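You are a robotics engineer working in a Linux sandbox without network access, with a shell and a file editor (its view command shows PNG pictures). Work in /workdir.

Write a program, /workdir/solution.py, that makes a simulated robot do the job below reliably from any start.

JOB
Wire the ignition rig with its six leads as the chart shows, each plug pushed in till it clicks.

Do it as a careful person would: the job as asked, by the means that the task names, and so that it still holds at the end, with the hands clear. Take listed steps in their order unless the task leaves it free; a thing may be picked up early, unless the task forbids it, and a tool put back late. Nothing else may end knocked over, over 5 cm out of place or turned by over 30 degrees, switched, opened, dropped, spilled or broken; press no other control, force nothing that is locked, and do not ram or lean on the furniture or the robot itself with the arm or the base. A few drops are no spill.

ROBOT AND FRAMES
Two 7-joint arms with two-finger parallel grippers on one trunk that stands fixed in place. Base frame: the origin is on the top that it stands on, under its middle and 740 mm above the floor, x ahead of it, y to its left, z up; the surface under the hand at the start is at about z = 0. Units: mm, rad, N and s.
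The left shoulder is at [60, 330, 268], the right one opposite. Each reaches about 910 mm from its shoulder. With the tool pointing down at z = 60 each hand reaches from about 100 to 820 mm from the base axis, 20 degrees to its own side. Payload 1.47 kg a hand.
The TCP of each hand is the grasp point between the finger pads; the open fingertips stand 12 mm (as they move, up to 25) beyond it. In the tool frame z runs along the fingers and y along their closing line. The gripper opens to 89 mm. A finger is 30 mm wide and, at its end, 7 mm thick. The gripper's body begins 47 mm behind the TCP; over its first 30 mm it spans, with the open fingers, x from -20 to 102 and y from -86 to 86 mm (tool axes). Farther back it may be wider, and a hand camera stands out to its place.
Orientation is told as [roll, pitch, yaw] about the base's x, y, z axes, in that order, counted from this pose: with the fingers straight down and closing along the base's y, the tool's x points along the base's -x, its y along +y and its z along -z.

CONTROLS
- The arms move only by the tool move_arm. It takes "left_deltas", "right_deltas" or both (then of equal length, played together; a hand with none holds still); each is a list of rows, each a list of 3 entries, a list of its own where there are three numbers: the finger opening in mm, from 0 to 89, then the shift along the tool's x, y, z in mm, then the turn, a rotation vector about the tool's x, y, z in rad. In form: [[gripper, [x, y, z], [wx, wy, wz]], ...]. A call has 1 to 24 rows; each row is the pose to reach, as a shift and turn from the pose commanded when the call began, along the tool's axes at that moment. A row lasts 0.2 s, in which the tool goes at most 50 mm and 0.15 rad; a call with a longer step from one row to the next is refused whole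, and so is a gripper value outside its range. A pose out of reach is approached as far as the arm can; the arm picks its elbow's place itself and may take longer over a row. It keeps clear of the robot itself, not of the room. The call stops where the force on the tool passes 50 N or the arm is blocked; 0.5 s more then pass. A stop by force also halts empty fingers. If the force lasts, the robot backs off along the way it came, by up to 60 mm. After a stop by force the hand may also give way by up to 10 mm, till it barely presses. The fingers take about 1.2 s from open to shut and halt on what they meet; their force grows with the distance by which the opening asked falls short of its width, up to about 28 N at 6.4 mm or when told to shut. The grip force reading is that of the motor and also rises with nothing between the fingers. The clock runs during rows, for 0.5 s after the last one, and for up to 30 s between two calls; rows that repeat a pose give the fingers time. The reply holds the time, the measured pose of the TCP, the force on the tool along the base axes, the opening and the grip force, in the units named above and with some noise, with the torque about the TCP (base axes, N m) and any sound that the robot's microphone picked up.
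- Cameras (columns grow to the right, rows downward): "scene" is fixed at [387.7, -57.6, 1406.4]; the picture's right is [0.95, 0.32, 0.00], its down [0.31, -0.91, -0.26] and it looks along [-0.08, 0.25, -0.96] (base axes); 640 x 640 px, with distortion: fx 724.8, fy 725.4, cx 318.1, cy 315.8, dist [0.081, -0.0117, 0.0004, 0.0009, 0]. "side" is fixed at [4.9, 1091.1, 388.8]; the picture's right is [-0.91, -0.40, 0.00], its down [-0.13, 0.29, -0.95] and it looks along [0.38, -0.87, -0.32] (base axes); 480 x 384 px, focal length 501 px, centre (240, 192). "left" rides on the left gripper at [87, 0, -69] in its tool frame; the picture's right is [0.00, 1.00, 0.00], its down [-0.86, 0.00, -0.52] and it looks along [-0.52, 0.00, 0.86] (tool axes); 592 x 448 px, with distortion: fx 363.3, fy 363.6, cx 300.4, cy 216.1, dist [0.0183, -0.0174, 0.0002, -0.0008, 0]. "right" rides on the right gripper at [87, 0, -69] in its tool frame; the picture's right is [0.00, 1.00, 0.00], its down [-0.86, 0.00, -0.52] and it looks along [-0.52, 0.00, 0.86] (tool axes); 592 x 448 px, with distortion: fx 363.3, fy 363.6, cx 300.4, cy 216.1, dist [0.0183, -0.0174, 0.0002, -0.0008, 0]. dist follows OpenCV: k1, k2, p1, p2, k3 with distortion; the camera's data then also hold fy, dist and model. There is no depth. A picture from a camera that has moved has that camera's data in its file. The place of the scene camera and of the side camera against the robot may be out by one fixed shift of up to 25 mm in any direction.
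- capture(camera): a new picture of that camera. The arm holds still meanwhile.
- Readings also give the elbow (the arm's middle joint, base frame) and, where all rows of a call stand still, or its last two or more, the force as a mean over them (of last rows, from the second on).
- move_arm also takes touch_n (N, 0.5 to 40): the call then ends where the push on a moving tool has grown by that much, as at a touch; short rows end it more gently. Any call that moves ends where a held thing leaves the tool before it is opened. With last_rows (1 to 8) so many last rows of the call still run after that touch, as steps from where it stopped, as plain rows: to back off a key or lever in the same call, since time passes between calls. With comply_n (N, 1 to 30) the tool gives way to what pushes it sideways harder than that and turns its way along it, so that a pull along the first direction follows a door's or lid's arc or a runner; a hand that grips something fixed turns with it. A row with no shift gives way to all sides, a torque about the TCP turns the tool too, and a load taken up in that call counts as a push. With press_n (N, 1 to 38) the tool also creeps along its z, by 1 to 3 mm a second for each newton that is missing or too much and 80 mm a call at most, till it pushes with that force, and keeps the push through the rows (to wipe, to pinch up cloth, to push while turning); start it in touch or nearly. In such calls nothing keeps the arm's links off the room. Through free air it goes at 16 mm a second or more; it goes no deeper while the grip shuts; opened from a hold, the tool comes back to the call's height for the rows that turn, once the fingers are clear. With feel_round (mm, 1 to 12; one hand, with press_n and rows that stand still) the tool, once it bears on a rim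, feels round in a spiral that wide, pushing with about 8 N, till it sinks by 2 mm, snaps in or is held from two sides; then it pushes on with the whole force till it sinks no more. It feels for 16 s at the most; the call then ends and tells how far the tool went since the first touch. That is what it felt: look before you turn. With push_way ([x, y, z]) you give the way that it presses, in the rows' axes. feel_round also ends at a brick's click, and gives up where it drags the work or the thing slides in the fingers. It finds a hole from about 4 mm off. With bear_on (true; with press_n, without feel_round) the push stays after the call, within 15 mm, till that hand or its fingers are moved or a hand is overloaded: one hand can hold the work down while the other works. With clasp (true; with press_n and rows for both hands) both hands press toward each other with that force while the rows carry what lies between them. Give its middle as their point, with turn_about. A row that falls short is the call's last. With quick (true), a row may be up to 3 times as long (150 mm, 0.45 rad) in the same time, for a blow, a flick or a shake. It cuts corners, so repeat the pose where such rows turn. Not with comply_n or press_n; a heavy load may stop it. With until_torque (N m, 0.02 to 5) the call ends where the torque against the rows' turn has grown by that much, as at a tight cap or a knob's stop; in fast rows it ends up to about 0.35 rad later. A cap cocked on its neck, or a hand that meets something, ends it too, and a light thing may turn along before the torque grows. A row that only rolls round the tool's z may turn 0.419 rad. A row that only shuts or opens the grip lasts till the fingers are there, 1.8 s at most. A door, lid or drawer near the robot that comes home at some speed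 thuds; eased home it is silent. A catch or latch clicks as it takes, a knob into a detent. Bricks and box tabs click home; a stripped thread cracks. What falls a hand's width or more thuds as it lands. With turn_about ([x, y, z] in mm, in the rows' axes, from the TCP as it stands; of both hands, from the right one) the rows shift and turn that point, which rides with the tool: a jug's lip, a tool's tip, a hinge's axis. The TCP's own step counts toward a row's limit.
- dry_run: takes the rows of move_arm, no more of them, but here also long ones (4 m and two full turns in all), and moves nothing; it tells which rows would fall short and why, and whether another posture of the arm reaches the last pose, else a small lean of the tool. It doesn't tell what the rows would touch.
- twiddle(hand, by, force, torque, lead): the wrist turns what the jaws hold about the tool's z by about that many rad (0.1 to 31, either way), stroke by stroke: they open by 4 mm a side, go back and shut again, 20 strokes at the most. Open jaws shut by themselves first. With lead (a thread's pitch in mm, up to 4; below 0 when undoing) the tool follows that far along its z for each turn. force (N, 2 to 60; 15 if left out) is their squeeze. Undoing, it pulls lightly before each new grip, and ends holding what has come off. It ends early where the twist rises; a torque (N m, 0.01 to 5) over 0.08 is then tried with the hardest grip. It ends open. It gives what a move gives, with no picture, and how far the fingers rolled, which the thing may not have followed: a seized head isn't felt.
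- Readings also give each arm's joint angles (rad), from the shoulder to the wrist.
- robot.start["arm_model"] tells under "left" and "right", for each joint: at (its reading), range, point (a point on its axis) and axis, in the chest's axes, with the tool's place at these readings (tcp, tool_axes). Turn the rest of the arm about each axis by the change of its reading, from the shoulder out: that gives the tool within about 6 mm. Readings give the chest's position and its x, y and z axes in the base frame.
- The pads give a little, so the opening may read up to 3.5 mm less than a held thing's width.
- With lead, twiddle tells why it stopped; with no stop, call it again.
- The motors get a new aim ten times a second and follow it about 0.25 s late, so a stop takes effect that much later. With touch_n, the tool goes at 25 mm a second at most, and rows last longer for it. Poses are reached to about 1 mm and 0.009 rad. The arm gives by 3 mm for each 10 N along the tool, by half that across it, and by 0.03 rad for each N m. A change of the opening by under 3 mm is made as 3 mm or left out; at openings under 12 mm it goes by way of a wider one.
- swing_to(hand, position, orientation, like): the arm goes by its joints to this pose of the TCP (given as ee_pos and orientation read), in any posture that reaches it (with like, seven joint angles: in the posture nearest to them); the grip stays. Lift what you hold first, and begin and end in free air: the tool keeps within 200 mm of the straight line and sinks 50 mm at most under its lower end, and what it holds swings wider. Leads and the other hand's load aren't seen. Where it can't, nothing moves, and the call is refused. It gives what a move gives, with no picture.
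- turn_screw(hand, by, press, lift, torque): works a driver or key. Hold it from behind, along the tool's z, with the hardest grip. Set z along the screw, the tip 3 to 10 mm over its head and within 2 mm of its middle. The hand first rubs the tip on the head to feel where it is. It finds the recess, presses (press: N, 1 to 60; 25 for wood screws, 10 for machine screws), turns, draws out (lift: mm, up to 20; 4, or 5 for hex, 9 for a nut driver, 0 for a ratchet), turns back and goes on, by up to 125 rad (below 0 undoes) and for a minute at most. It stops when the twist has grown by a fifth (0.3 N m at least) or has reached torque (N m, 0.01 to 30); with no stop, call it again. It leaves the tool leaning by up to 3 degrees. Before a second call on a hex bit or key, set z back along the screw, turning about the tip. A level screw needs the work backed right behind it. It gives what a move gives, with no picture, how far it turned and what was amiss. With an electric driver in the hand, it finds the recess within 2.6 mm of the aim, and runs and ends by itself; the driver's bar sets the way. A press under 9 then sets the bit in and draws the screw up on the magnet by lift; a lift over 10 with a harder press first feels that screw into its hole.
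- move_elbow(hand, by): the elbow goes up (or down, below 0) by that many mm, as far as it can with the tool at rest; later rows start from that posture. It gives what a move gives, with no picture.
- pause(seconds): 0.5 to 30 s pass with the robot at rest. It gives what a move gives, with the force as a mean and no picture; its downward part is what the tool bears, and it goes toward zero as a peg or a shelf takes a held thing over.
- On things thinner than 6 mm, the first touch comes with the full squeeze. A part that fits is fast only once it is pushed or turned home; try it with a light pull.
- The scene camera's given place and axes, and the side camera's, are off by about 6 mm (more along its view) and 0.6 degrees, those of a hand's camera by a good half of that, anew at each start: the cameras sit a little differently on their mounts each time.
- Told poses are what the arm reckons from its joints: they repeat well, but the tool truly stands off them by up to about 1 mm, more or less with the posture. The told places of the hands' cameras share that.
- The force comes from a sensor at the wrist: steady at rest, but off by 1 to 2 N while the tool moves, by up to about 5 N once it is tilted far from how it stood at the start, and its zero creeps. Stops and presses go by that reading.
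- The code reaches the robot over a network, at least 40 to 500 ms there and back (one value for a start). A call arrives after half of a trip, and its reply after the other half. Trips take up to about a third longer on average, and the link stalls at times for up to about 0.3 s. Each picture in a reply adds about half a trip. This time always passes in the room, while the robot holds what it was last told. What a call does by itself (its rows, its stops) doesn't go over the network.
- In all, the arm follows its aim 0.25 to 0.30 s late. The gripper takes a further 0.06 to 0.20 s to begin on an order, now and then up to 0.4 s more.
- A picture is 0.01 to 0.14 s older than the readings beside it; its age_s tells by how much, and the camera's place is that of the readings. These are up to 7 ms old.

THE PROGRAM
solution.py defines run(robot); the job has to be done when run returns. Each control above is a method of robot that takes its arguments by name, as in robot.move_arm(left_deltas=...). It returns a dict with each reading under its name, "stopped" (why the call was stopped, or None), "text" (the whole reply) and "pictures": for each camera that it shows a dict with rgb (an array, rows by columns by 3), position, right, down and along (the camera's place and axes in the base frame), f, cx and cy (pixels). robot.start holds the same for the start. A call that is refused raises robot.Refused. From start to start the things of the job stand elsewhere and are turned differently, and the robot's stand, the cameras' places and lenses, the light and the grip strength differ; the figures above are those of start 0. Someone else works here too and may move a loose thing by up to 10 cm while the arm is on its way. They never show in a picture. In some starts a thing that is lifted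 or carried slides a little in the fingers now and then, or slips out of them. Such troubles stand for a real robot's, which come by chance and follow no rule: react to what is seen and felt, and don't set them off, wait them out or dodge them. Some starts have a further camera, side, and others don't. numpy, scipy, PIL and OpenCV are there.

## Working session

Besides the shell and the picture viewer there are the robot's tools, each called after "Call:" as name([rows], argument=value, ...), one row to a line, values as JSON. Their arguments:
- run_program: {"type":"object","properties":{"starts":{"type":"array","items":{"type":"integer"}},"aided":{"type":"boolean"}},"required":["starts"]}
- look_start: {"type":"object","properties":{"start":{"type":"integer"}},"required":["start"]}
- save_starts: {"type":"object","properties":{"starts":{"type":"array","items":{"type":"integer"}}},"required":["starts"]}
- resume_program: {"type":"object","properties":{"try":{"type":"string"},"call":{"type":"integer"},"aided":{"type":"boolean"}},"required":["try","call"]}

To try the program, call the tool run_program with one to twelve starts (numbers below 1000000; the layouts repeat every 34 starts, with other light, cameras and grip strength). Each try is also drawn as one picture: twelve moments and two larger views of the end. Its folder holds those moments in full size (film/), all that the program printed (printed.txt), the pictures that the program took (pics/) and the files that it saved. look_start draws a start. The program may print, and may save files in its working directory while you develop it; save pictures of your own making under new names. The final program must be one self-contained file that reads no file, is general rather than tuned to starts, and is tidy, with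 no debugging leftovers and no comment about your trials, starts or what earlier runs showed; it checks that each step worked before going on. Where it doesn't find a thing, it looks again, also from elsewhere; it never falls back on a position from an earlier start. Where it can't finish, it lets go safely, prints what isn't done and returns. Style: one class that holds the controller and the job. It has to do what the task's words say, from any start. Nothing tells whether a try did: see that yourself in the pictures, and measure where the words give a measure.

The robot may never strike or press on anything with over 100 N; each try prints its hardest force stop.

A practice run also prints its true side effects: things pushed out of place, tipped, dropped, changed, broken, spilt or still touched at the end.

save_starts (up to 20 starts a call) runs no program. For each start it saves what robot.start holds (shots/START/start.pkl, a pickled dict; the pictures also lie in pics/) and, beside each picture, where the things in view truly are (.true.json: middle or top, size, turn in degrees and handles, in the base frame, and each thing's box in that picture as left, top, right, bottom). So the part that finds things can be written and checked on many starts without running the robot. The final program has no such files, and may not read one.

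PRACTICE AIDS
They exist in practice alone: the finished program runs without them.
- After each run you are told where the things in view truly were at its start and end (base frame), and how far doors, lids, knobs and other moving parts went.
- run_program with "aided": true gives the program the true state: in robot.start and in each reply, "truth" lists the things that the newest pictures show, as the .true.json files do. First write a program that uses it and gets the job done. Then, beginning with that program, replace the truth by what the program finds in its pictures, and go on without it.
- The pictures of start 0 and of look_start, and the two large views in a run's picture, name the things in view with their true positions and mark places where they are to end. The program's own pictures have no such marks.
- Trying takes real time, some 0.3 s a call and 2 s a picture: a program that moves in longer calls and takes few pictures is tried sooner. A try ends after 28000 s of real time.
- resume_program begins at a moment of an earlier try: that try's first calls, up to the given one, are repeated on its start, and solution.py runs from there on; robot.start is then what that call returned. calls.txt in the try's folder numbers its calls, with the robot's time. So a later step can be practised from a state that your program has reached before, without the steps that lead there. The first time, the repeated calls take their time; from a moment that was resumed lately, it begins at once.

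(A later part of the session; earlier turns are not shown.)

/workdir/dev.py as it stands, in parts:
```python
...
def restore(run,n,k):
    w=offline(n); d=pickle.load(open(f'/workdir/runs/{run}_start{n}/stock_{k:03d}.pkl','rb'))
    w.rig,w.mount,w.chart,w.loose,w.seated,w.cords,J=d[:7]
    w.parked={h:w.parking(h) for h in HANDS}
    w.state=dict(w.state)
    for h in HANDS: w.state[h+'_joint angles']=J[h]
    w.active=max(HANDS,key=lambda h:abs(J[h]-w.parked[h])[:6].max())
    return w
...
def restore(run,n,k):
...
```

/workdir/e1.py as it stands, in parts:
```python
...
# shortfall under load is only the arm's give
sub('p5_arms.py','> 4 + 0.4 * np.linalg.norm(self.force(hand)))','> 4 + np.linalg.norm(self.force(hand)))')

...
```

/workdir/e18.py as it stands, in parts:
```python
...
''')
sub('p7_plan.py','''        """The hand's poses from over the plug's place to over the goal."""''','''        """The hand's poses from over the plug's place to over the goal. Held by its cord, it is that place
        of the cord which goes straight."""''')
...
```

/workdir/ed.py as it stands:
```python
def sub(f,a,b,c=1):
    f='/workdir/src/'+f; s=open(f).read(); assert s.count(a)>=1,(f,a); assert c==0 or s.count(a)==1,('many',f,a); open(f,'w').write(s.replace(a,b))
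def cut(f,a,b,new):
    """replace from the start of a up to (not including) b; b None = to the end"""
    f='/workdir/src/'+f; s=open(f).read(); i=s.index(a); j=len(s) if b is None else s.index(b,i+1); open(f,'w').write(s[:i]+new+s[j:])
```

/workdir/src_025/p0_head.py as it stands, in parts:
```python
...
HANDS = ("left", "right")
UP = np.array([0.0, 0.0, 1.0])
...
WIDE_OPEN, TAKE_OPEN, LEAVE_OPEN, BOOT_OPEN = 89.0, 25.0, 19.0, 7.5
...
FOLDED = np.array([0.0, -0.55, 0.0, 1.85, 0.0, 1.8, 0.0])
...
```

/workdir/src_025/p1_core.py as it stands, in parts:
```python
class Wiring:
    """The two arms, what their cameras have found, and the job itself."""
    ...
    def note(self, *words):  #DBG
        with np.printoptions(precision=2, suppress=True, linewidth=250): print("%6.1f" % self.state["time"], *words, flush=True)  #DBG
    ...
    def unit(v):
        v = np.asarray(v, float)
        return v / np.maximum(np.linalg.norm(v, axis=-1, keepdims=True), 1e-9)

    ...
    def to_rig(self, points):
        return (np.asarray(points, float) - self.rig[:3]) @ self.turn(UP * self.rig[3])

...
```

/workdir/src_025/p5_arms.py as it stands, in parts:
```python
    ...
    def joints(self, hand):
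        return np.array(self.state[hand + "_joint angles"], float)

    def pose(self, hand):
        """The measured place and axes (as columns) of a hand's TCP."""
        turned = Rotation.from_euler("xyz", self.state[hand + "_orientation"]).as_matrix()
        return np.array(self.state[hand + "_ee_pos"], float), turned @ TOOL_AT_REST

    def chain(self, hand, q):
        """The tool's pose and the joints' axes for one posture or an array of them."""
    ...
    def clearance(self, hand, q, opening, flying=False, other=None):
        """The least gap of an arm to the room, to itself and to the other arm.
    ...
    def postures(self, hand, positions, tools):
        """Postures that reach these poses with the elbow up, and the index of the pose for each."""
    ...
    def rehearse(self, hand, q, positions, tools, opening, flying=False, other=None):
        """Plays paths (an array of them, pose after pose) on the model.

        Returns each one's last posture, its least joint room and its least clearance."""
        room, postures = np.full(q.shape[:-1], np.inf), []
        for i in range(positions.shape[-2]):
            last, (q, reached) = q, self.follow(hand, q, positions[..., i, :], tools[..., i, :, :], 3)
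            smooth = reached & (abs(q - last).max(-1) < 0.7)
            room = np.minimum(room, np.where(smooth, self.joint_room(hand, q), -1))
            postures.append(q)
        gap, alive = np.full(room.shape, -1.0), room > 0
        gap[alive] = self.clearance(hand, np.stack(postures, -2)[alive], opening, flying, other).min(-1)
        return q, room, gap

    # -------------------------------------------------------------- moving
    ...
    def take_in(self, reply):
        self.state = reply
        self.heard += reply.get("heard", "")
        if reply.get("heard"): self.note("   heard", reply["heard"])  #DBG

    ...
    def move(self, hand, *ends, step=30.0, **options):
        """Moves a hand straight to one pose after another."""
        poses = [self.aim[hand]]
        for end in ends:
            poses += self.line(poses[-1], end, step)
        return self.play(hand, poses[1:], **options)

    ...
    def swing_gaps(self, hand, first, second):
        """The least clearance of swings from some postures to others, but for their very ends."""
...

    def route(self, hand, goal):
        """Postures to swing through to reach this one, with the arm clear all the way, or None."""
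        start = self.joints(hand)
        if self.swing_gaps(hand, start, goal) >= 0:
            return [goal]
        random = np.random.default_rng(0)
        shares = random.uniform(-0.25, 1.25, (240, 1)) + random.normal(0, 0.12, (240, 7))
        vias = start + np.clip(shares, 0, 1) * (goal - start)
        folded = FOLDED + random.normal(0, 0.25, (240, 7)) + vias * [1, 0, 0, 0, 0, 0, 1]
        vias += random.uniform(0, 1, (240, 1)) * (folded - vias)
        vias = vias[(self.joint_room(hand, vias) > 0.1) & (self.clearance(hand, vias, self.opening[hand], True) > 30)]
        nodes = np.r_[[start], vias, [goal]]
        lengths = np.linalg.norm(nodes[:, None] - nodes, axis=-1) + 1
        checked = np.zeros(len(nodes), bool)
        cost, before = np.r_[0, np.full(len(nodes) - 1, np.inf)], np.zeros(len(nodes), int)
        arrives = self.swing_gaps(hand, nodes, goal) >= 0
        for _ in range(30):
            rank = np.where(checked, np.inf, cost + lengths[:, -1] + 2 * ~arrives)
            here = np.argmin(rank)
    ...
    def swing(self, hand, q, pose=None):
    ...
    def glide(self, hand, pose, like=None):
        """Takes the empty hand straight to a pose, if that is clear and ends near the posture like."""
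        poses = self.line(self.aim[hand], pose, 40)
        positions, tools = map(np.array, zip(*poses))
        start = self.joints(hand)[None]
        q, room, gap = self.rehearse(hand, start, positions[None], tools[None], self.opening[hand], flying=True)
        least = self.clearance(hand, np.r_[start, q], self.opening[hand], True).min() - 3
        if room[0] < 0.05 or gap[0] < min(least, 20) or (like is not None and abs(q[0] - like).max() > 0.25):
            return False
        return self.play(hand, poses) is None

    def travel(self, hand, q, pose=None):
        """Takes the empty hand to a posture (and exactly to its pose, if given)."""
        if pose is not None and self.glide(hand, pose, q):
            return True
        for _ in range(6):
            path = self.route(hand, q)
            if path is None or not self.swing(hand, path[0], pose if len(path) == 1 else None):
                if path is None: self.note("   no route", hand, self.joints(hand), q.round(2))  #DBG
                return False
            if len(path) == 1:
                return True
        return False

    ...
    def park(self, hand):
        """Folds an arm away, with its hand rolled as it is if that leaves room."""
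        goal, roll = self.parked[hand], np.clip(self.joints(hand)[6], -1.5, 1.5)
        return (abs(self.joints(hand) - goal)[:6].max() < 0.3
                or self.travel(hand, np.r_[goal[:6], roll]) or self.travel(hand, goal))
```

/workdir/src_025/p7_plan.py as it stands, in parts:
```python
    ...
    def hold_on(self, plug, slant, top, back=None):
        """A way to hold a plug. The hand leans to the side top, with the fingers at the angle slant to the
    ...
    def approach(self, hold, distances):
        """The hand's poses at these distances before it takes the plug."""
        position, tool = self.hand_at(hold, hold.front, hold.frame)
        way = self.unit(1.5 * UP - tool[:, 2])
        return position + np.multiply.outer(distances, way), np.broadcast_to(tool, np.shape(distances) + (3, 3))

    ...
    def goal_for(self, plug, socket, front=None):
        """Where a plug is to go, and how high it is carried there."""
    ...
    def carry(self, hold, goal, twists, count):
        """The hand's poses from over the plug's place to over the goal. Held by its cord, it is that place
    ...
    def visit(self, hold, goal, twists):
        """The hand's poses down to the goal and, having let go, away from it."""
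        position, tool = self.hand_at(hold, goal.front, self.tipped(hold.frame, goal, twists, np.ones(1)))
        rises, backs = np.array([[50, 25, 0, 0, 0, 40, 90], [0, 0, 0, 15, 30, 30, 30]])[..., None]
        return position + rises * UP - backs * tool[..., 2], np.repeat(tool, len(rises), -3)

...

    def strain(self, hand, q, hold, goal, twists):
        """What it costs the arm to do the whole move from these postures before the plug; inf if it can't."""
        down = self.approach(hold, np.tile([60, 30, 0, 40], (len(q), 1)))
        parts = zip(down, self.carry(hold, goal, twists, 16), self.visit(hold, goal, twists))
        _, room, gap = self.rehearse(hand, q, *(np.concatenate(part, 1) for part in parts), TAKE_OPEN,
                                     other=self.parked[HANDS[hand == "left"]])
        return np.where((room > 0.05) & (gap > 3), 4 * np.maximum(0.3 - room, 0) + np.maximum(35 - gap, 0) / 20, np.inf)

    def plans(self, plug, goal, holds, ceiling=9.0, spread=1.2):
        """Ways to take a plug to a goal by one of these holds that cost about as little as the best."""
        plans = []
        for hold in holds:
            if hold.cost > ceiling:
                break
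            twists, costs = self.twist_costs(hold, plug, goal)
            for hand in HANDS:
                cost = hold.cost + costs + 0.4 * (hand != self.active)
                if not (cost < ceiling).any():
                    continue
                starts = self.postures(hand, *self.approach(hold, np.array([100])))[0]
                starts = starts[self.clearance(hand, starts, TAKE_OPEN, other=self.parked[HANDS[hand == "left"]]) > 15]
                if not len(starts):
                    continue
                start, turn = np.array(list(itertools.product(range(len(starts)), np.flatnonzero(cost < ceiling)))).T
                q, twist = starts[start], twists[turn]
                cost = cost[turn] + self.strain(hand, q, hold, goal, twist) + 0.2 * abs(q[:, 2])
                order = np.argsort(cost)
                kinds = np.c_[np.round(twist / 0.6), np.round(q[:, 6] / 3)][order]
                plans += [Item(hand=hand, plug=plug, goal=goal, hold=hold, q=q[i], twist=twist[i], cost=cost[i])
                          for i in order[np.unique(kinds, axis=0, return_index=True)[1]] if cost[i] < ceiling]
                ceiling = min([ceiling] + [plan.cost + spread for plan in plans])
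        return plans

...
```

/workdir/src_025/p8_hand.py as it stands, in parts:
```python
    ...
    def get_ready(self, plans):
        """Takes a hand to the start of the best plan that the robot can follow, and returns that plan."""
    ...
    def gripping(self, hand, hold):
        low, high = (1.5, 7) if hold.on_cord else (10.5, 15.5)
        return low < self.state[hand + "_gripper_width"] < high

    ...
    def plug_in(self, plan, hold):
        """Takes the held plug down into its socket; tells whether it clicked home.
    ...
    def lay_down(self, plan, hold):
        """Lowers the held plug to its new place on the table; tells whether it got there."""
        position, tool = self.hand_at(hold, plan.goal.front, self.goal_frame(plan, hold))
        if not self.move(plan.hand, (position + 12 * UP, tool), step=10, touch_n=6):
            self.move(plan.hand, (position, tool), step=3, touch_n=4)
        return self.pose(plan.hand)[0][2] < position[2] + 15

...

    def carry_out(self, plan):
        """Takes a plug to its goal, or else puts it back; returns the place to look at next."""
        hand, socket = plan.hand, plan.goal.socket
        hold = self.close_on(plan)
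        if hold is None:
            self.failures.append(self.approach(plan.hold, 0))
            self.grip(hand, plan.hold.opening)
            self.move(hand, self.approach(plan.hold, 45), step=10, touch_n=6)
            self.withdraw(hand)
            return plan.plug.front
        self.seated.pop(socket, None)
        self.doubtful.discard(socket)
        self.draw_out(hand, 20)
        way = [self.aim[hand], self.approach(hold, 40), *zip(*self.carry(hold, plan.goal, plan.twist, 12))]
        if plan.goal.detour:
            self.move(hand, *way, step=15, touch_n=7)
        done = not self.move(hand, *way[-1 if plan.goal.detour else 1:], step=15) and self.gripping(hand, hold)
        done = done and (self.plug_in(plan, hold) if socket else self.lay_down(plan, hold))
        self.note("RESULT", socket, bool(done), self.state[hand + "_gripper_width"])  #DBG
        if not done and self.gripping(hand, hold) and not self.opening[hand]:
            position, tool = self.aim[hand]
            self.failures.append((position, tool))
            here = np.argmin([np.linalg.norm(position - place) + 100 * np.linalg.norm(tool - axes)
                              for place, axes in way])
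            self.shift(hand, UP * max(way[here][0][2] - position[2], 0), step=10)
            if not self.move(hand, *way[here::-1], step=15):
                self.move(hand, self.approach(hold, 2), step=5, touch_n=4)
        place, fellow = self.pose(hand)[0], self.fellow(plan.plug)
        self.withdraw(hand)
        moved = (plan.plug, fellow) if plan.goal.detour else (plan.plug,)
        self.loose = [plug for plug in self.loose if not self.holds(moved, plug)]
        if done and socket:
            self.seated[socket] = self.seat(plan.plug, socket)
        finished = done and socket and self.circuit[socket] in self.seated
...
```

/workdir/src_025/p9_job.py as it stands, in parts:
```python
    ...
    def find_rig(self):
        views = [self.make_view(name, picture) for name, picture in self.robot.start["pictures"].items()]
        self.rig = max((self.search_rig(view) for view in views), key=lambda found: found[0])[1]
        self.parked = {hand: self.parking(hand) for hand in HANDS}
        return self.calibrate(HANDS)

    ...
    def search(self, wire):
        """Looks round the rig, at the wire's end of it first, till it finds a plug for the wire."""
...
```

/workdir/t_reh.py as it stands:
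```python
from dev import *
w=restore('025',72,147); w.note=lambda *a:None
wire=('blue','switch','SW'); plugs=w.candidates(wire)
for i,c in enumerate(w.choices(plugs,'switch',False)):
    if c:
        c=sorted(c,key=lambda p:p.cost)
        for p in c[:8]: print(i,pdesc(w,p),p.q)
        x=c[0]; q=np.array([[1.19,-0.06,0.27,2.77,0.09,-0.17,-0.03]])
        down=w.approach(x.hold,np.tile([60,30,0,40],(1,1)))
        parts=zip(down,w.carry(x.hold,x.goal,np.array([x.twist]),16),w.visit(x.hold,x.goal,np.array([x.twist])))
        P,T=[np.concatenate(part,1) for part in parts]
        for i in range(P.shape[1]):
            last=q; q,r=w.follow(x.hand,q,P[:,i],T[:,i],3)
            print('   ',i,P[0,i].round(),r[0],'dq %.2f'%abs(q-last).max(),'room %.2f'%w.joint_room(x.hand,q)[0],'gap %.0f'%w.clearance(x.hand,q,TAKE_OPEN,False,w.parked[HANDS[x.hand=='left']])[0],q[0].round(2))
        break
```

View /workdir/v/top.png

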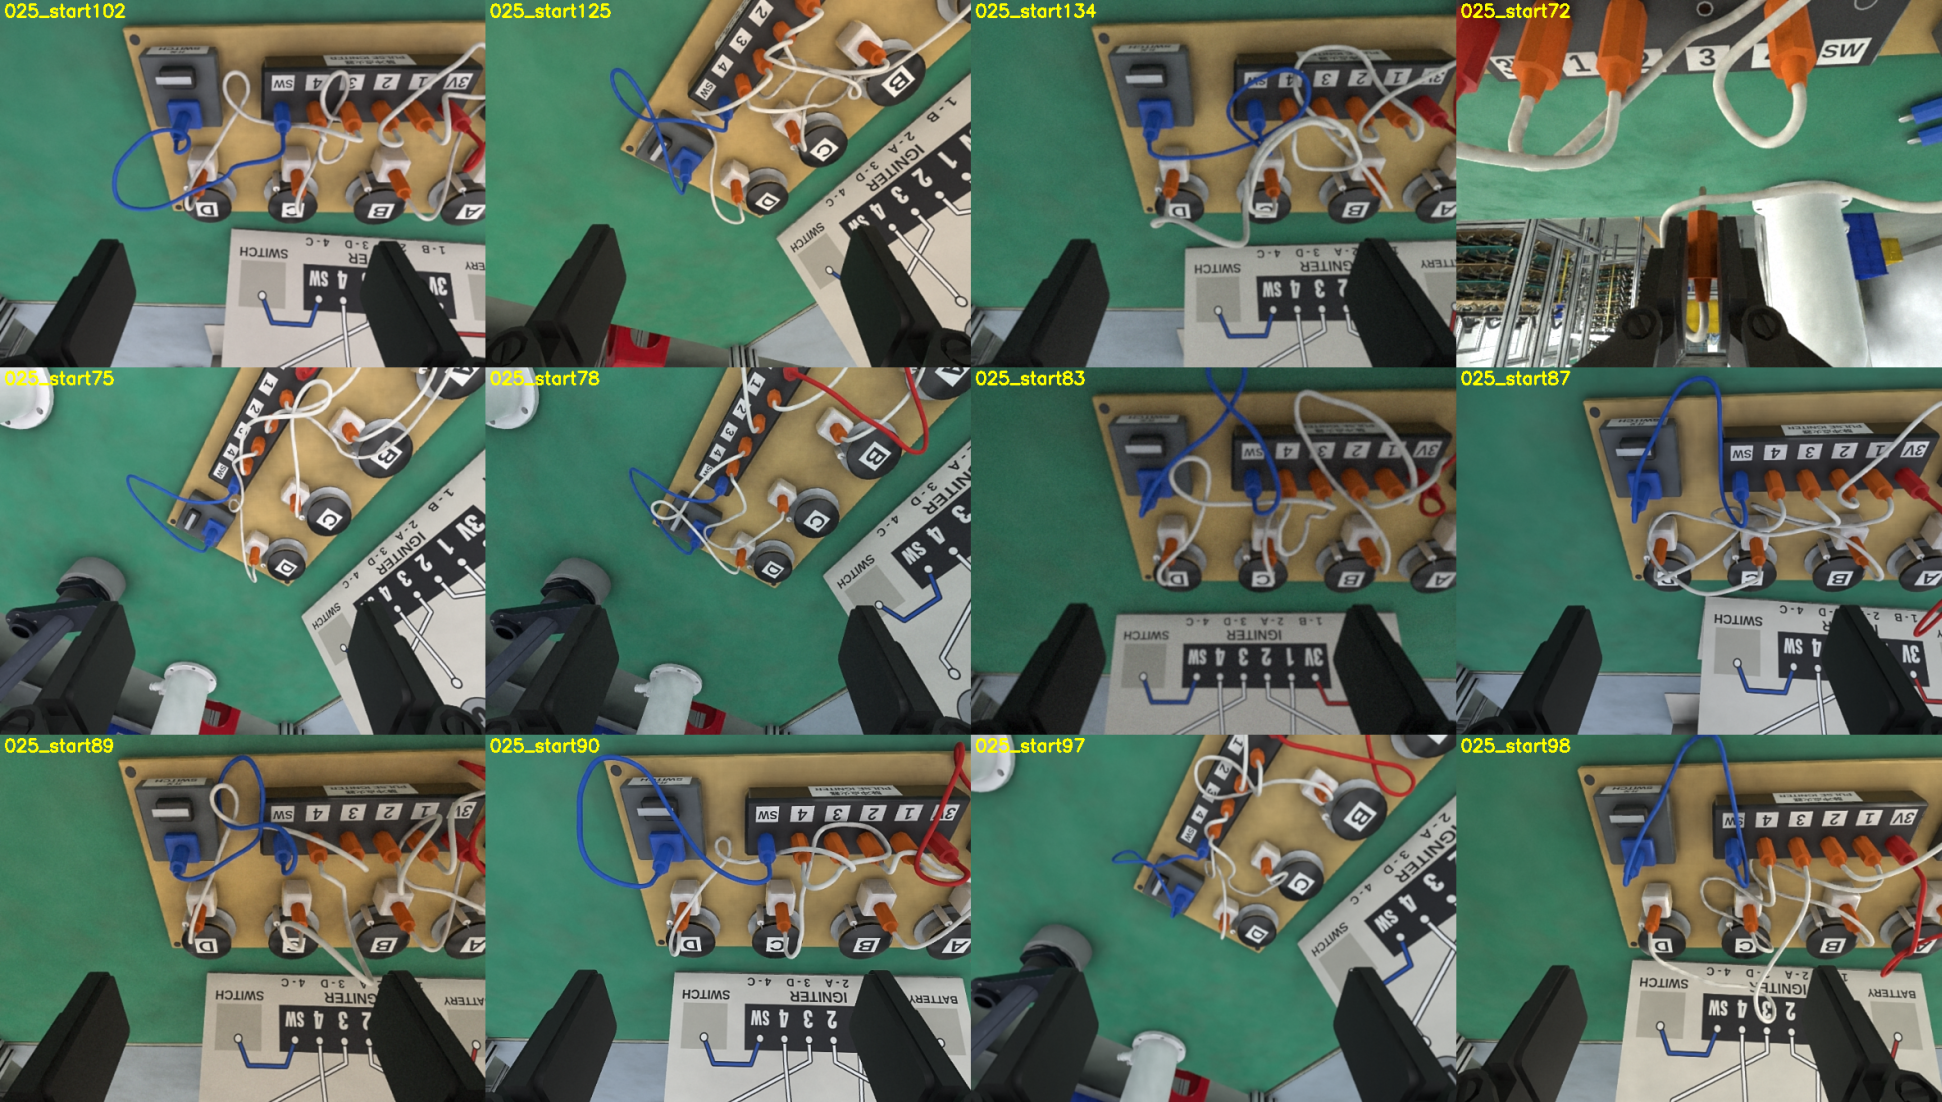

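```bash
cd /workdir; grep -n "rehearse(" src/*.py | cut -c1-160; cat > e_a.py <<'E'
from ed import *
sub('p5_arms.py','''        Returns each one's last posture, its least joint room and its least clearance."""''','''        Returns each one's postures, its least joint room and its least clearance."""''')
sub('p5_arms.py','''        gap, alive = np.full(room.shape, -1.0), room > 0
        gap[alive] = self.clearance(hand, np.stack(postures, -2)[alive], opening, flying, other).min(-1)
        return q, room, gap
''','''        postures, gap, alive = np.stack(postures, -2), np.full(room.shape, -1.0), room > 0
        gap[alive] = self.clearance(hand, postures[alive], opening, flying, other).min(-1)
        return postures, room, gap
''')
sub('p5_arms.py','''        least = self.clearance(hand, np.r_[start, q], self.opening[hand], True).min() - 3
        if room[0] < 0.05 or gap[0] < min(least, 20) or (like is not None and abs(q[0] - like).max() > 0.25):
''','''        least = self.clearance(hand, np.r_[start, q[:, -1]], self.opening[hand], True).min() - 3
        if room[0] < 0.05 or gap[0] < min(least, 20) or (like is not None and abs(q[0, -1] - like).max() > 0.25):
''')
cut('p7_plan.py','    def strain(','    def plans(','''    def strain(self, hand, q, hold, goal, twists):
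        """What it costs the arm to do the whole move from these postures before the plug; inf if it can't.
        A wrist that is nearly straight costs much, since the arm's own choice of posture is unsure there."""
        down = self.approach(hold, np.tile([60, 30, 0, 40], (len(q), 1)))
        parts = zip(down, self.carry(hold, goal, twists, 16), self.visit(hold, goal, twists))
        q, room, gap = self.rehearse(hand, q, *(np.concatenate(part, 1) for part in parts), TAKE_OPEN,
                                     other=self.parked[HANDS[hand == "left"]])
        cost = 4 * np.maximum(0.3 - room, 0) + np.maximum(35 - gap, 0) / 20
        cost += 6 * np.maximum(0.45 - abs(q[..., 5]).min(-1), 0)
        return np.where((room > 0.05) & (gap > 3), cost, np.inf)

''')
sub('p5_arms.py','''    def route(self, hand, goal):
        """Postures to swing through to reach this one, with the arm clear all the way, or None."""
        start = self.joints(hand)
        if self.swing_gaps(hand, start, goal) >= 0:
            return [goal]
        random = np.random.default_rng(0)
        shares = random.uniform(-0.25, 1.25, (240, 1)) + random.normal(0, 0.12, (240, 7))
        vias = start + np.clip(shares, 0, 1) * (goal - start)
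        folded = FOLDED + random.normal(0, 0.25, (240, 7)) + vias * [1, 0, 0, 0, 0, 0, 1]
        vias += random.uniform(0, 1, (240, 1)) * (folded - vias)
''','''    def route(self, hand, goal, scatter=0.0):
        """Postures to swing through to reach this one, with the arm clear all the way, or None.
        They are picked from random ones on the way and toward the folded arm, scattered by so many rad."""
        start = self.joints(hand)
        if self.swing_gaps(hand, start, goal) >= 0:
            return [goal]
        random, count = np.random.default_rng(0), 720 if scatter else 240
        shares = random.uniform(-0.25, 1.25, (count, 1)) + random.normal(0, 0.12, (count, 7))
        vias = start + np.clip(shares, 0, 1) * (goal - start)
        folded = FOLDED + random.normal(0, 0.25, (count, 7)) + vias * [1, 0, 0, 0, 0, 0, 1]
        vias += random.uniform(0, 1, (count, 1)) * (folded - vias) + random.normal(0, scatter, (count, 7))
''')
sub('p5_arms.py','''            path = self.route(hand, q)
''','''            path = self.route(hand, q)
            if path is None and self.raise_elbow(hand):
                continue
            path = path or self.route(hand, q, 0.3)
''')
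sub('p5_arms.py','''    def travel(self, hand, q, pose=None):''','''    def raise_elbow(self, hand):
        """Brings an elbow that has swung down to one side up again; tells whether it rose."""
        shoulder, elbow, wrist = self.chain(hand, self.joints(hand)).points[1::2]
        line = self.unit(wrist - shoulder)
        out = elbow - shoulder - line * ((elbow - shoulder) @ line)
        sunk = np.linalg.norm(out) * np.linalg.norm(line[:2]) - out[2]
        if sunk < 40:
            return False
        self.take_in(self.robot.move_elbow(hand=hand, by=float(sunk)))
        self.note("   ELBOW", hand, round(sunk), self.joints(hand), self.state["text"][:200])  #DBG
        self.aim[hand] = self.pose(hand)
        return self.chain(hand, self.joints(hand)).points[3, 2] > elbow[2] + 10

    def travel(self, hand, q, pose=None):''')
E
python e_a.py; cat > t_route2.py <<'E'
from dev import *
import subprocess
out=subprocess.run('grep -H "no route" runs/02[135]_start*/printed.txt runs/019_start*/printed.txt',shell=True,capture_output=True,text=True).stdout
seen=set()
for l in out.splitlines():
    m=re.match(r'runs/(\d+)_start(\d+)/printed.txt: *[\d.]+ +no route (\w+) \[(.*?)\] \[(.*?)\]',l)
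    run,n,h=m.group(1),int(m.group(2)),m.group(3); s,g=(np.array(m.group(i).split(),float) for i in (4,5))
    key=(n,h,tuple(s),abs(g[1]+0.95)<0.01)
    if key in seen: continue
    seen.add(key)
    try: w=restore(run,n,int(sorted(glob.glob(f'runs/{run}_start{n}/stock*'))[-1][-7:-4]))
    except Exception as e: continue
    o=HANDS[h=='left']; w.state[h+'_joint angles']=s; w.state[o+'_joint angles']=w.parked[o]; w.opening={h:25,o:89}
    sh,el,wr=w.chain(h,s).points[1::2]; line=w.unit(wr-sh); o_=el-sh-line*((el-sh)@line); sunk=np.linalg.norm(o_)*np.linalg.norm(line[:2])-o_[2]
    t=time.process_time(); r0=w.route(h,g); t1=time.process_time(); r1=w.route(h,g,0.3)
    print(n,h,s,'sunk %.0f'%sunk,'clear %.0f %.0f'%tuple(w.clearance(h,np.array([s,g]),25,True)),r0 and len(r0),r1 and len(r1),'%.1f %.1f'%(t1-t,time.process_time()-t1))
E
python t_route2.py; python t_reh.py | head -8
```

```text
src/p5_arms.py:110:    def rehearse(self, hand, q, positions, tools, opening, flying=False, other=None):
src/p5_arms.py:254:        q, room, gap = self.rehearse(hand, start, positions[None], tools[None], self.opening[hand], flying=True)
src/p6_look.py:35:            _, room, gap = self.rehearse(hand, q, positions[index], tools[index], WIDE_OPEN, True, other)
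src/p7_plan.py:185:        _, room, gap = self.rehearse(hand, q, *(np.concatenate(part, 1) for part in parts), TAKE_OPEN,
src/p8_hand.py:343:            _, room, gap = self.rehearse(hand, self.joints(hand)[None], positions[None], tools[None], LEAVE_OPEN)
71 left [ 1.39 -0.67 -0.3   2.54 -0.17  0.87  0.44] sunk 7 clear 69 20 2 2 0.2 0.4
77 left [ 1.77 -0.5  -0.75  2.41 -0.36  0.76  0.48] sunk 18 clear 69 -9 2 2 0.2 0.4
77 right [ 0.86 -0.15 -0.03  2.09  0.38  1.33 -2.46] sunk 0 clear 69 -11 2 2 0.2 0.3
77 left [-0.89 -0.95 -0.02  2.15 -0.02  1.95 -1.46] sunk 0 clear 55 17 2 2 0.2 0.5
86 right [ 1.38 -0.15 -0.28  2.15 -0.41  0.89  0.49] sunk 0 clear 69 2 2 2 0.2 0.4
94 left [ 0.52  0.18  0.27  1.84  0.56  1.16 -1.83] sunk 0 clear 69 13 None 2 0.3 0.4
94 left [ 0.96 -0.78  0.    2.66 -0.22  0.93  1.1 ] sunk 0 clear 69 -11 None 2 0.2 0.5
94 right [ 0.61 -0.08  0.13  2.04  0.13  0.9   1.45] sunk 0 clear 69 13 None None 0.2 0.5
94 left [-0.9  -0.95 -0.02  2.15 -0.01  1.95 -1.45] sunk 0 clear 55 11 None None 0.3 0.7
94 left [-0.74  0.29  0.69  1.88  0.54  0.75 -1.19] sunk 4 clear 69 29 None 2 0.4 0.5
107 right [ 0.79 -0.39  0.29  2.32 -0.3   1.2   1.14] sunk 2 clear 69 18 None 2 0.2 0.3
107 right [ 0.87 -0.37  0.28  2.3  -0.3   1.23  1.21] sunk 2 clear 69 21 None 2 0.2 0.3
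72 right [ 0.61 -0.08  0.13  2.04  0.12  0.9   1.46] sunk 0 clear 69 18 None 2 0.2 0.3
72 right [ 2.79 -1.13 -1.13  2.51 -1.47  1.06  0.98] sunk 151 clear -52 69 None None 0.1 0.1
72 right [ 2.79 -1.13 -1.13  2.51 -1.47  1.06  0.98] sunk 151 clear -52 13 None None 0.0 0.2
75 left [ 1.26  0.16 -0.41  1.76  0.42  1.41 -1.58] sunk 0 clear 69 16 None None 0.3 0.7
75 left [ 0.75 -0.13 -0.09  2.09  0.41  1.13 -1.04] sunk 0 clear 69 23 None None 0.2 1.0
78 right [ 0.61 -0.08  0.13  2.04  0.13  0.9   1.45] sunk 0 clear 69 -21 2 2 0.1 0.3
78 left [-0.96 -0.95  0.    2.15  0.    1.95 -0.98] sunk 0 clear 49 20 None None 0.2 0.8
87 left [ 0.94 -1.2  -1.96  3.12 -2.48  0.41 -2.42] sunk 196 clear -68 69 None None 0.2 0.5
97 right [ 0.79 -0.34  0.3   2.28 -0.31  1.2   1.17] sunk 2 clear 69 6 None 2 0.2 0.3
100 right [ 0.78 -0.22  0.11  2.26  0.15  0.72 -0.8 ] sunk 0 clear 69 22 None None 0.2 0.6
73 left [ 0.53 -0.13  0.15  2.04  0.34  1.46 -1.72] sunk 0 clear 69 -19 None None 0.2 0.6
73 right [ 0.63 -0.07  0.11  2.04  0.12  0.9   1.45] sunk 0 clear 69 -20 None 2 0.2 0.3
73 left [-0.9  -0.95 -0.02  2.15 -0.02  1.95 -1.46] sunk 0 clear 54 -13 None None 0.2 0.6
73 left [ 1.11  0.11 -0.29  1.78  0.38  1.44 -1.6 ] sunk 0 clear 69 -20 None None 0.3 0.7
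73 right [ 0.01 -0.95  0.    2.15 -0.    1.95  1.5 ] sunk 0 clear 45 -26 None 2 0.3 0.3
73 left [ 1.28 -1.01 -0.01  2.7  -0.4   1.46  2.13] sunk 0 clear 69 -20 None None 0.2 0.5
82 left [ 0.09  0.13  0.61  1.78  0.25  1.47 -1.67] sunk 1 clear 69 -15 2 2 0.2 0.5
82 right [ 0.64 -0.08  0.1   2.04  0.12  0.9   1.46] sunk 0 clear 69 24 None None 0.2 0.5
82 left [-0.92 -0.95 -0.01  2.15 -0.01  1.95 -0.33] sunk 0 clear 52 23 2 2 0.2 0.5
82 right [ 0.16 -0.95  0.    2.15 -0.    1.95 -1.5 ] sunk 0 clear 69 15 None None 0.2 0.4
1 left [-211. -187.    7.] slant 55 lean 0 back 28 twist -190 to switch cost 4.7 [ 0.18 -0.59  1.24  2.56  0.26  1.39  2.49]
1 left [-211. -187.    7.] slant 55 lean 0 back 28 twist -180 to switch cost 4.8 [ 0.18 -0.59  1.24  2.56  0.26  1.39  2.49]
1 left [-177. -162.    7.] slant 90 lean -0 back 33 twist -115 to  [  61. -268.    9.] az 11 pitch -0 cost 7.6 [ 0.17 -1.29  0.91  2.96  0.87  1.4   1.72]
1 left [-177. -162.    7.] slant -70 lean -0 back 22 twist -27 to  [-181.  136.    9.] az 99 pitch -0 cost 7.7 [ 1.66 -0.52 -0.43  2.76 -0.37  1.22 -0.22]
1 left [-177. -162.    7.] slant 90 lean -0 back 33 twist -27 to  [-181.  136.    9.] az 99 pitch -0 cost 7.8 [ 0.17 -1.29  0.91  2.96  0.87  1.4   1.72]
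1 left [-177. -162.    7.] slant -70 lean -0 back 22 twist 11 to  [-236.  135.    9.] az 108 pitch -0 cost 7.9 [ 1.66 -0.52 -0.43  2.76 -0.37  1.22 -0.22]
1 left [-177. -162.    7.] slant 70 lean -0 back 22 twist 11 to  [-236.  135.    9.] az 108 pitch -0 cost 7.9 [ 1.15 -0.48  0.08  2.77 -0.14  1.16  2.7 ]
1 left [-177. -162.    7.] slant 70 lean -0 back 22 twist -17 to  [-212.   85.    9.] az 108 pitch -0 cost 7.9 [ 1.75 -0.54 -0.51  2.75 -0.41  1.24  2.96]
```

```bash
cd /workdir; cat > e_a.py <<'E'
from ed import *
sub('p8_hand.py','''    def carry_out(self, plan):''','''    def haul(self, hand, poses, **options):
        """Takes the held plug through these poses, a few at a time, to see that the elbow stays off the room.
        Returns why it stopped, or None."""
        for first in range(0, len(poses), 4):
            stop = self.move(hand, *poses[first:first + 4], step=15, **options)
            self.note("   haul", self.joints(hand), "%.0f" % self.clearance(hand, self.joints(hand), LEAVE_OPEN))  #DBG
            if self.clearance(hand, self.joints(hand), LEAVE_OPEN) < 0:
                self.raise_elbow(hand)
            if stop:
                return stop
        return None

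    def carry_out(self, plan):''')
sub('p8_hand.py','''        if plan.goal.detour:
            self.move(hand, *way, step=15, touch_n=7)
        done = not self.move(hand, *way[-1 if plan.goal.detour else 1:], step=15) and self.gripping(hand, hold)
        done = done and (self.plug_in(plan, hold) if socket else self.lay_down(plan, hold))
''','''        if plan.goal.detour and self.gripping(hand, hold):
            self.haul(hand, way[1:], touch_n=7)
        done = self.gripping(hand, hold) and not self.haul(hand, way[-1 if plan.goal.detour else 1:])
        done = done and self.gripping(hand, hold) and (self.plug_in if socket else self.lay_down)(plan, hold)
''')
sub('p8_hand.py','''            if not self.move(hand, *way[here::-1], step=15):''','''            if not self.haul(hand, way[here::-1]):''')
E
python e_a.py; cat > src_run_el.py <<'E'


def run(robot):
    w = Wiring(robot)
    w.find_rig()
    wires = w.wires()
    w.circuit = {one: other for wire in wires for one, other in itertools.permutations(wire[1:])}
    wire = wires[-1]
    plugs = w.search(wire)
    plug = min(plugs, key=lambda p: w.to_rig(p.front)[0])
    goal = w.goal_for(plug, "switch")
    hold = w.hold_on(plug, np.radians(55), UP)
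    hold.opening, hold.cost = TAKE_OPEN, 0
    plans = [Item(hand="right", plug=plug, goal=goal, hold=hold, q=np.array([1.19, -0.06, 0.27, 2.77, 0.09, -0.17, -0.03]), twist=np.radians(t), cost=abs(t - 150)) for t in (150, 140, 160, 130)]
    plan = w.get_ready(plans)
    if plan:
        w.carry_out(plan)
    w.note("after", w.joints("right"))
    w.note("park", w.park("right"), w.joints("right"))
    stuck = np.array([2.79, -1.13, -1.13, 2.51, -1.47, 1.06, 0.98])
    first = np.array([1.19, -0.4, 0.27, 2.6, 0.09, 0.5, -0.03])
    w.note("there", w.travel("right", first))
    for t in (0.25, 0.5, 0.75, 1):
        w.swing("right", first + t * (stuck - first))
    w.note("stuck", w.joints("right"))
    w.note("park", w.park("right"), w.joints("right"))
    print(" " * 3000)
E
python build.py src_run_el.py; python lint.py | grep -v " top"
```

```text
2110 lines
unknown attrs []
unused methods [] unused attrs set()
unused globals []
long lines [2097]
```

Call:
run_program(starts=[72])

```text
start 72: the program ran to its end; ended at 157 s after 110 calls; force stops 0; side effects: none; picture: runs/027_start72/film.png
truly, at the start (base frame, mm): spark lead middle [683.0, 409.0, 2.0]; orange plug middle [599.0, 338.0, 7.0], turned -151.0 degrees; orange plug middle [632.0, 312.0, 7.0], turned -130.0 degrees; spark lead middle [761.0, 336.0, 2.0]; orange plug middle [668.0, 280.0, 7.0], turned -160.0 degrees; orange plug middle [696.0, 248.0, 7.0], turned -139.0 degrees; spark lead middle [190.0, -137.0, 2.0]; orange plug middle [224.0, -33.0, 7.0], turned -144.0 degrees; orange plug middle [261.0, -53.0, 7.0], turned -116.0 degrees; spark lead middle [253.0, -192.0, 2.0]; orange plug middle [296.0, -92.0, 7.0], turned -149.0 degrees; orange plug middle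 [331.0, -116.0, 7.0], turned -122.0 degrees; red lead middle [547.0, 532.0, 2.0]; red plug middle [467.0, 461.0, 7.0], turned -173.0 degrees; red plug middle [500.0, 436.0, 7.0], turned -131.0 degrees; blue lead middle [131.0, 53.0, 2.0]
truly, at the end (base frame, mm): spark lead middle [683.0, 409.0, 2.0]; orange plug middle [599.0, 338.0, 7.0], turned -151.0 degrees; orange plug middle [632.0, 312.0, 7.0], turned -130.0 degrees; spark lead middle [761.0, 336.0, 2.0]; orange plug middle [668.0, 280.0, 7.0], turned -160.0 degrees; orange plug middle [696.0, 248.0, 7.0], turned -139.0 degrees; spark lead middle [190.0, -137.0, 2.0]; orange plug middle [224.0, -33.0, 7.0], turned -144.0 degrees; orange plug middle [261.0, -53.0, 7.0], turned -116.0 degrees; spark lead middle [253.0, -192.0, 2.0]; orange plug middle [296.0, -92.0, 7.0], turned -149.0 degrees; orange plug middle [331.0, -116.0, 7.0], turned -122.0 degrees; red lead middle [547.0, 532.0, 2.0]; red plug middle [467.0, 461.0, 7.0], turned -173.0 degrees; red plug middle [500.0, 436.0, 7.0], turned -131.0 degrees; blue lead middle [245.0, 56.0, 29.0]
```

```bash
cd /workdir; grep -v "seated\|  cord\|refined\|press\|  plug" runs/027_start72/printed.txt | cut -c1-240 | tail -52
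```

```text
  65.5    haul [ 1.54 -0.2  -0.41  2.69 -2.48  0.41 -0.55] 66
  65.5    in hand [ 0.53  0.01 -0.3 ] 0.50 [ 0.52 -0.02 -0.31] [1. 0.] 0.49 13.3 pic 16
  65.5    lane [ 3. 18.] [-11. -59.]
  69.3    in hand [ 0.81  0.03 -0.4 ] 0.58 [ 0.89  0.1  -0.44] [0. 0.] 0.57 13.3 pic 17
  76.5    in hand [ 0.74 -0.   -0.47] 0.48 [ 0.82  0.38 -0.47] [1. 0.] 0.50 13.3 pic 18
  76.5    socket [-0.21  0.53 -0.62] 3
  79.8    stop: ['stopped in row 9 (right hand): the force'] [2.4 2.1 2.2] [1.01 1.24 7.92] [ 1.52  0.04 -0.34  2.68 -2.69  0.56 -0.21]
  79.8    probe (0, 0) depth -0.0 [-1.6  -2.53  0.38]
  83.6    stop: ['stopped in row 8 (right hand): the force'] [ 1.8  1.1 -0.1] [-0.77 -0.87  6.92] [ 1.52  0.04 -0.33  2.68 -2.66  0.56 -0.23]
  83.6    probe (-2.2, 0) depth 1.0 [ 0.7  -1.45  0.28]
  87.1    stop: ['stopped in row 7 (right hand): the force'] [1.4 0.3 1. ] [0.2  0.15 9.62] [ 1.51  0.02 -0.33  2.69 -2.67  0.55 -0.23]
  87.1    probe (2.2, 0) depth -1.6 [-0.6  -0.22  0.05]
  91.0    stop: ['stopped in row 9 (right hand): the force'] [ 3.7 -0.5  2.1] [1.27 0.18 7.42] [ 1.51  0.04 -0.32  2.68 -2.67  0.56 -0.23]
  91.0    probe (0, 2) depth 0.6 [-1.5  -1.45 -2.43]
  95.0    stop: ['stopped in row 10 (right hand): the forc'] [1.  1.7 3.5] [-2.04  0.8   6.92] [ 1.51  0.03 -0.32  2.68 -2.69  0.56 -0.2 ]
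  95.0    probe (0, -2) depth 1.0 [-3.   -1.32  1.07]
  98.4    stop: ['stopped in row 7 (right hand): the force'] [1. 0. 2.] [ 0.64 -0.68  9.02] [ 1.5   0.04 -0.32  2.66 -2.66  0.53 -0.24]
  98.4    probe (-4.4, 0) depth -0.8 [-1.8   0.28  0.03]
 102.7    stop: ['stopped in row 11 (right hand): the forc'] [1.  0.1 2. ] [0.49 0.56 5.92] [ 1.5   0.03 -0.3   2.7  -2.68  0.58 -0.21]
 102.7    probe (4.4, 0) depth 1.9 [-1.6   0.11  0.3 ]
 109.2    stop: ['stopped in row 7 (right hand): the force'] [ 0.  -1.6  2.7] [-0.72 -1.33  8.92] [ 1.49  0.03 -0.3   2.67 -2.66  0.54 -0.24]
 109.2    probe (-2.2, 2) depth -0.7 [-2.1   2.14 -0.06]
 112.7    stop: ['stopped in row 7 (right hand): the force'] [0.3 0.3 0.9] [-0.05  0.91  8.02] [ 1.48  0.02 -0.3   2.69 -2.68  0.56 -0.22]
 112.7    probe (2.2, -2) depth -0.1 [-0.2   0.18  1.01]
 116.4    stop: ['stopped in row 8 (right hand): the force'] [ 0.7 -0.1  1.8] [ 0.68 -0.81  8.62] [ 1.48  0.03 -0.29  2.68 -2.69  0.55 -0.22]
 116.4    probe (-2.2, -2) depth -0.7 [-1.7  -0.03  0.28]
 120.4    stop: ['stopped in row 10 (right hand): the forc'] [ 1.6 -0.2  2.1] [ 0.05 -0.01  6.32] [ 1.48  0.03 -0.28  2.69 -2.65  0.57 -0.24]
 120.4    probe (2.2, 2) depth 1.7 [-1.8  -0.02 -0.5 ]
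 127.3    heard snap
 128.1    on 69.6 [ 0.7 -2.  15.6]
 128.8 RESULT switch True 13.3
 140.3 after [ 1.62 -0.31 -0.44  2.32 -0.18  1.02 -2.75]
 143.0    swing right [-0.16 -0.95  0.    2.15  0.    1.95 -1.5 ] off [-0. -0.  0. -0.  0.  0.  0.] 
 143.0 park True [-0.16 -0.95  0.    2.15  0.    1.95 -1.5 ]
 145.4    swing right [ 1.19 -0.4   0.27  2.6   0.09  0.5  -0.03] off [-0.02  0.    0.02 -0.    0.01  0.    0.  ] 
 145.4 there True
 146.7    swing right [ 1.59 -0.58 -0.08  2.58 -0.3   0.64  0.22] off [ 0.01 -0.   -0.01 -0.   -0.01  0.    0.01] 
 147.8    swing right [ 1.99 -0.76 -0.43  2.55 -0.69  0.78  0.48] off [-0.06  0.02  0.05  0.01  0.06 -0.03 -0.04] 
 149.1    swing right [ 2.39 -0.95 -0.78  2.53 -1.08  0.92  0.73] off [ 0.06 -0.04 -0.03 -0.01 -0.05  0.06  0.03] 
 150.3    swing right [ 2.79 -1.13 -1.13  2.51 -1.47  1.06  0.98] off [-0.04  0.09  0.    0.    0.05 -0.09 -0.01] 
 150.3 stuck [ 2.75 -1.04 -1.13  2.51 -1.42  0.97  0.97]
 152.1    ELBOW right 128 [ 1.69 -0.38 -0.29  2.63 -0.36  0.27  0.3 ] time: 152.1
left_ee_pos: [151.3, 458.2, 429.4]
left_orientation: [-0.005, -0.001, -0.695]
left_wrist_force: [0.2, -0.2, 0.0]
left_wrist_torque: [0.04, 0.02, 0.01]
left_gripper_width: 88.9
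left_grasp_f
 155.1    swing right [ 1.23 -0.81  0.24  1.64 -0.    2.14  0.85] off [ 0.04  0.   -0.01  0.   -0.01 -0.    0.03] 
 157.4    swing right [-0.16 -0.95  0.    2.15  0.    1.95  0.97] off [ 0.  0. -0.  0. -0.  0.  0.] 
 157.4 park True [-0.16 -0.95 -0.    2.15 -0.    1.95  0.97]
                                                                                                                                                                                                                                                
```

```bash
cd /workdir; grep -h "haul" runs/027_start72/printed.txt | cut -c1-100; for n in 72 75 78 83 87 89 90 97 98 102 125 134; do echo -n "$n: "; grep -c "probe (0, 0)" runs/025_start$n/printed.txt | tr '\n' ' '; grep -c "probe" runs/025_start$n/printed.txt; done | tr '\n' ';'; echo; for a in "102 996 1143" "102 1425 1644" "87 1141 1395" "125 1153 1449"; do set -- $a; echo "== $a"; awk -v a=$2 -v b=$3 '$1>=a && $1<=b' runs/025_start$1/printed.txt | awk '/press/{last=$0;next} {if(last){print last; last=""} print}' | grep "press\|rise\|AGAIN\|heard\|RAKE\|SLID\|BLOCK\|shoulder" | sed 's/  */ /g' | cut -c1-90 | head -32; done
```

```text
  57.8    haul [ 1.58 -0.01 -0.25  2.43  0.39  0.45 -0.85] 19
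  60.7    haul [ 1.56  0.14 -0.23  2.12 -0.17  0.93 -1.28] 30
  63.7    haul [ 1.53 -0.1  -0.21  2.55 -1.25  0.56 -1.22] 26
  65.5    haul [ 1.54 -0.2  -0.41  2.69 -2.48  0.41 -0.55] 66
72: 18 20;75: 12 12;78: 13 14;83: 19 30;87: 22 28;89: 17 24;90: 13 13;97: 13 13;98: 12 15;102: 28 49;125: 24 30;134: 15 23;
== 102 996 1143
1086.3 AGAIN False
1088.2 RAKE [array([12., 14., 2.]), array([-40., -45., 2.])] 0
1142.6 AGAIN False
== 102 1425 1644
1484.2 press 1.6 [-0.8 0.7 18.4] [48. 12.] [-0.9 -3.5]
1485.6 heard snap
1485.6 press 0.6 [-0.9 0.6 21.2] [ -2. -41.] [ 0. -3.3]
1486.5 rise [ 0. -0.02 1.89] 0.40 1 pic 164 []
1486.5 AGAIN True
1488.6 heard pop
1488.6 RAKE [array([18., -1., 2.]), array([-60., 4., 2.])] 2
1517.7 press 5.4 [-1.4 1.9 22.1] [-27. -15.] [-1.4 -1. ]
1518.5 rise [0.06 0.34 5.92] 0.46 1 pic 166 []
1518.5 AGAIN False
1520.6 RAKE [array([-18., 1., 2.]), array([60., -4., 2.])] 4
1533.1 SLID
1553.6 press 2.5 [-1.8 1.9 22.2] [-24. -9.] [-0.5 -2.1]
1554.6 rise [-0.06 0.31 2.74] 0.47 1 pic 168 []
1554.6 AGAIN False
1556.7 RAKE [array([-5., 3., 2.]), array([ 40., -27., 4.])] 0
1584.0 press 2.9 [-2.4 1.3 20.2] [ -7. -22.] [ 0.8 -4. ]
1585.0 rise [-0.05 0. 2.33] 0.59 1 pic 170 []
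1585.0 AGAIN False
1587.1 RAKE [array([-11., -4., 2.]), array([56., 21., 2.])] 3
1610.3 press 3.1 [-1.8 1. 20.9] [ -4. -24.] [ 1.4 -4. ]
1611.1 rise [-0.1 -0.16 2.61] 0.58 1 pic 172 []
1611.1 AGAIN False
1613.2 RAKE [array([-4., -4., 2.]), array([42., 43., 7.])] 0
1642.2 press 2.2 [-1.1 1.6 24.8] [-42. 37.] [ 0.9 -0.4]
1643.1 rise [ 0.05 -0.02 1.96] 0.52 1 pic 174 []
1643.1 AGAIN False
== 87 1141 1395
1219.5 press -0.5 [-1. 0.4 18.8] [ 82. -81.] [-0.1 -1.8]
1220.4 rise [-0.58 0.09 6.26] 0.45 1 pic 123 []
1220.4 AGAIN False
1222.5 RAKE [array([12., 14., 2.]), array([-40., -45., 2.])] 0
1233.1 SLID
1256.3 press 2.6 [-2.6 0.5 21.6] [-37. -96.] [-4. 2.5]
1257.2 rise [-0.09 0.02 1.49] 0.53 1 pic 125 []
1257.2 AGAIN False
1259.3 RAKE [array([16., 7., 2.]), array([-55., -24., 2.])] 1
1290.3 press 2.9 [-2.1 1.9 21. ] [-308. 129.] [-3.2 2. ]
1291.2 rise [-0.23 0.15 2.06] 0.52 1 pic 127 []
1291.2 AGAIN False
1293.4 RAKE [array([-16., -7., 2.]), array([33., 14., 2.])] 1
1318.3 press 3.9 [-1.7 2.9 21. ] [-426. 121.] [-0.7 1. ]
1319.2 rise [-0.16 0.02 2.95] 0.50 1 pic 129 []
1319.2 AGAIN False
1321.4 RAKE [array([-4., 17., 2.]), array([ 14., -58., 2.])] 1
1352.6 press 2.3 [-0.9 2.1 21.5] [-400. 303.] [-4. 1.4]
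1353.5 rise [-0.3 0.13 2.16] 0.51 1 pic 131 []
1353.5 AGAIN False
1355.7 RAKE [array([-14., 12., 2.]), array([ 45., -40., 2.])] 4
1393.1 press 2.8 [-2.8 0.5 22.9] [-25. -17.] [-3.8 2.5]
1394.0 rise [0.01 0.02 2.29] 0.52 1 pic 133 []
1394.0 AGAIN False
== 125 1153 1449
1207.0 press 2.3 [-4.5 -1.7 15.1] [ 16. -22.] [0. 0.]
1243.2 press 2.5 [-3.2 -0.5 20.3] [-29. 45.] [ 0.9 -1.2]
1244.0 rise [ 0.01 -0.15 2.21] 0.57 1 pic 137 []
1244.0 AGAIN False
1246.0 RAKE [array([17., 6., 2.]), array([-56., -21., 2.])] 4
1282.5 press 2.6 [-1.9 0.1 16.3] [-55. 10.] [-0.6 -2. ]
1283.9 heard snap
1283.9 press 1.6 [-2.8 -0.9 18.1] [-23. -53.] [-1.7 -1.8]
1284.8 rise [-0.1 -0.01 1.08] 0.57 1 pic 139 []
1284.8 AGAIN True
1286.8 heard pop
1286.8 RAKE [array([12., -1., 2.]), array([-54., 4., 2.])] 4
1316.3 press 2.5 [-2.8 -1. 18.2] [-10. -23.] [-1.7 -1.3]
1317.8 heard snap
1317.8 press 1.4 [-3.4 -0.4 19.2] [-16. -65.] [-1.9 -1.8]
1318.6 rise [-0.28 0.11 0.35] 0.54 1 pic 141 []
1318.6 AGAIN True
1320.5 heard pop
1320.5 RAKE [array([17., 6., 2.]), array([-56., -21., 2.])] 4
1338.7 press 1.9 [-3.8 -2.5 13.1] [42. 43.] [0. 0.]
1359.1 press 2.1 [-4.2 -1.3 19.1] [-20. -24.] [-2.3 -1.8]
1360.5 heard snap
1360.5 press 1.9 [-3. -0.9 19.7] [ 25. -17.] [-2.7 -2.3]
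1361.3 rise [-0.37 0.14 1.51] 0.54 1 pic 143 []
1361.3 AGAIN True
1363.3 heard pop
1363.3 RAKE [array([17., 6., 2.]), array([-56., -21., 2.])] 4
1392.6 press 2.8 [-3.1 -1. 18.5] [25. 8.] [-1.5 -1.5]
1394.0 heard snap
1394.0 press 1.6 [-1.4 1. 19.6] [ 4. -27.] [-1. -1.4]
1394.8 rise [-0.21 0.03 1.73] 0.53 1 pic 145 []
1394.8 AGAIN True
```

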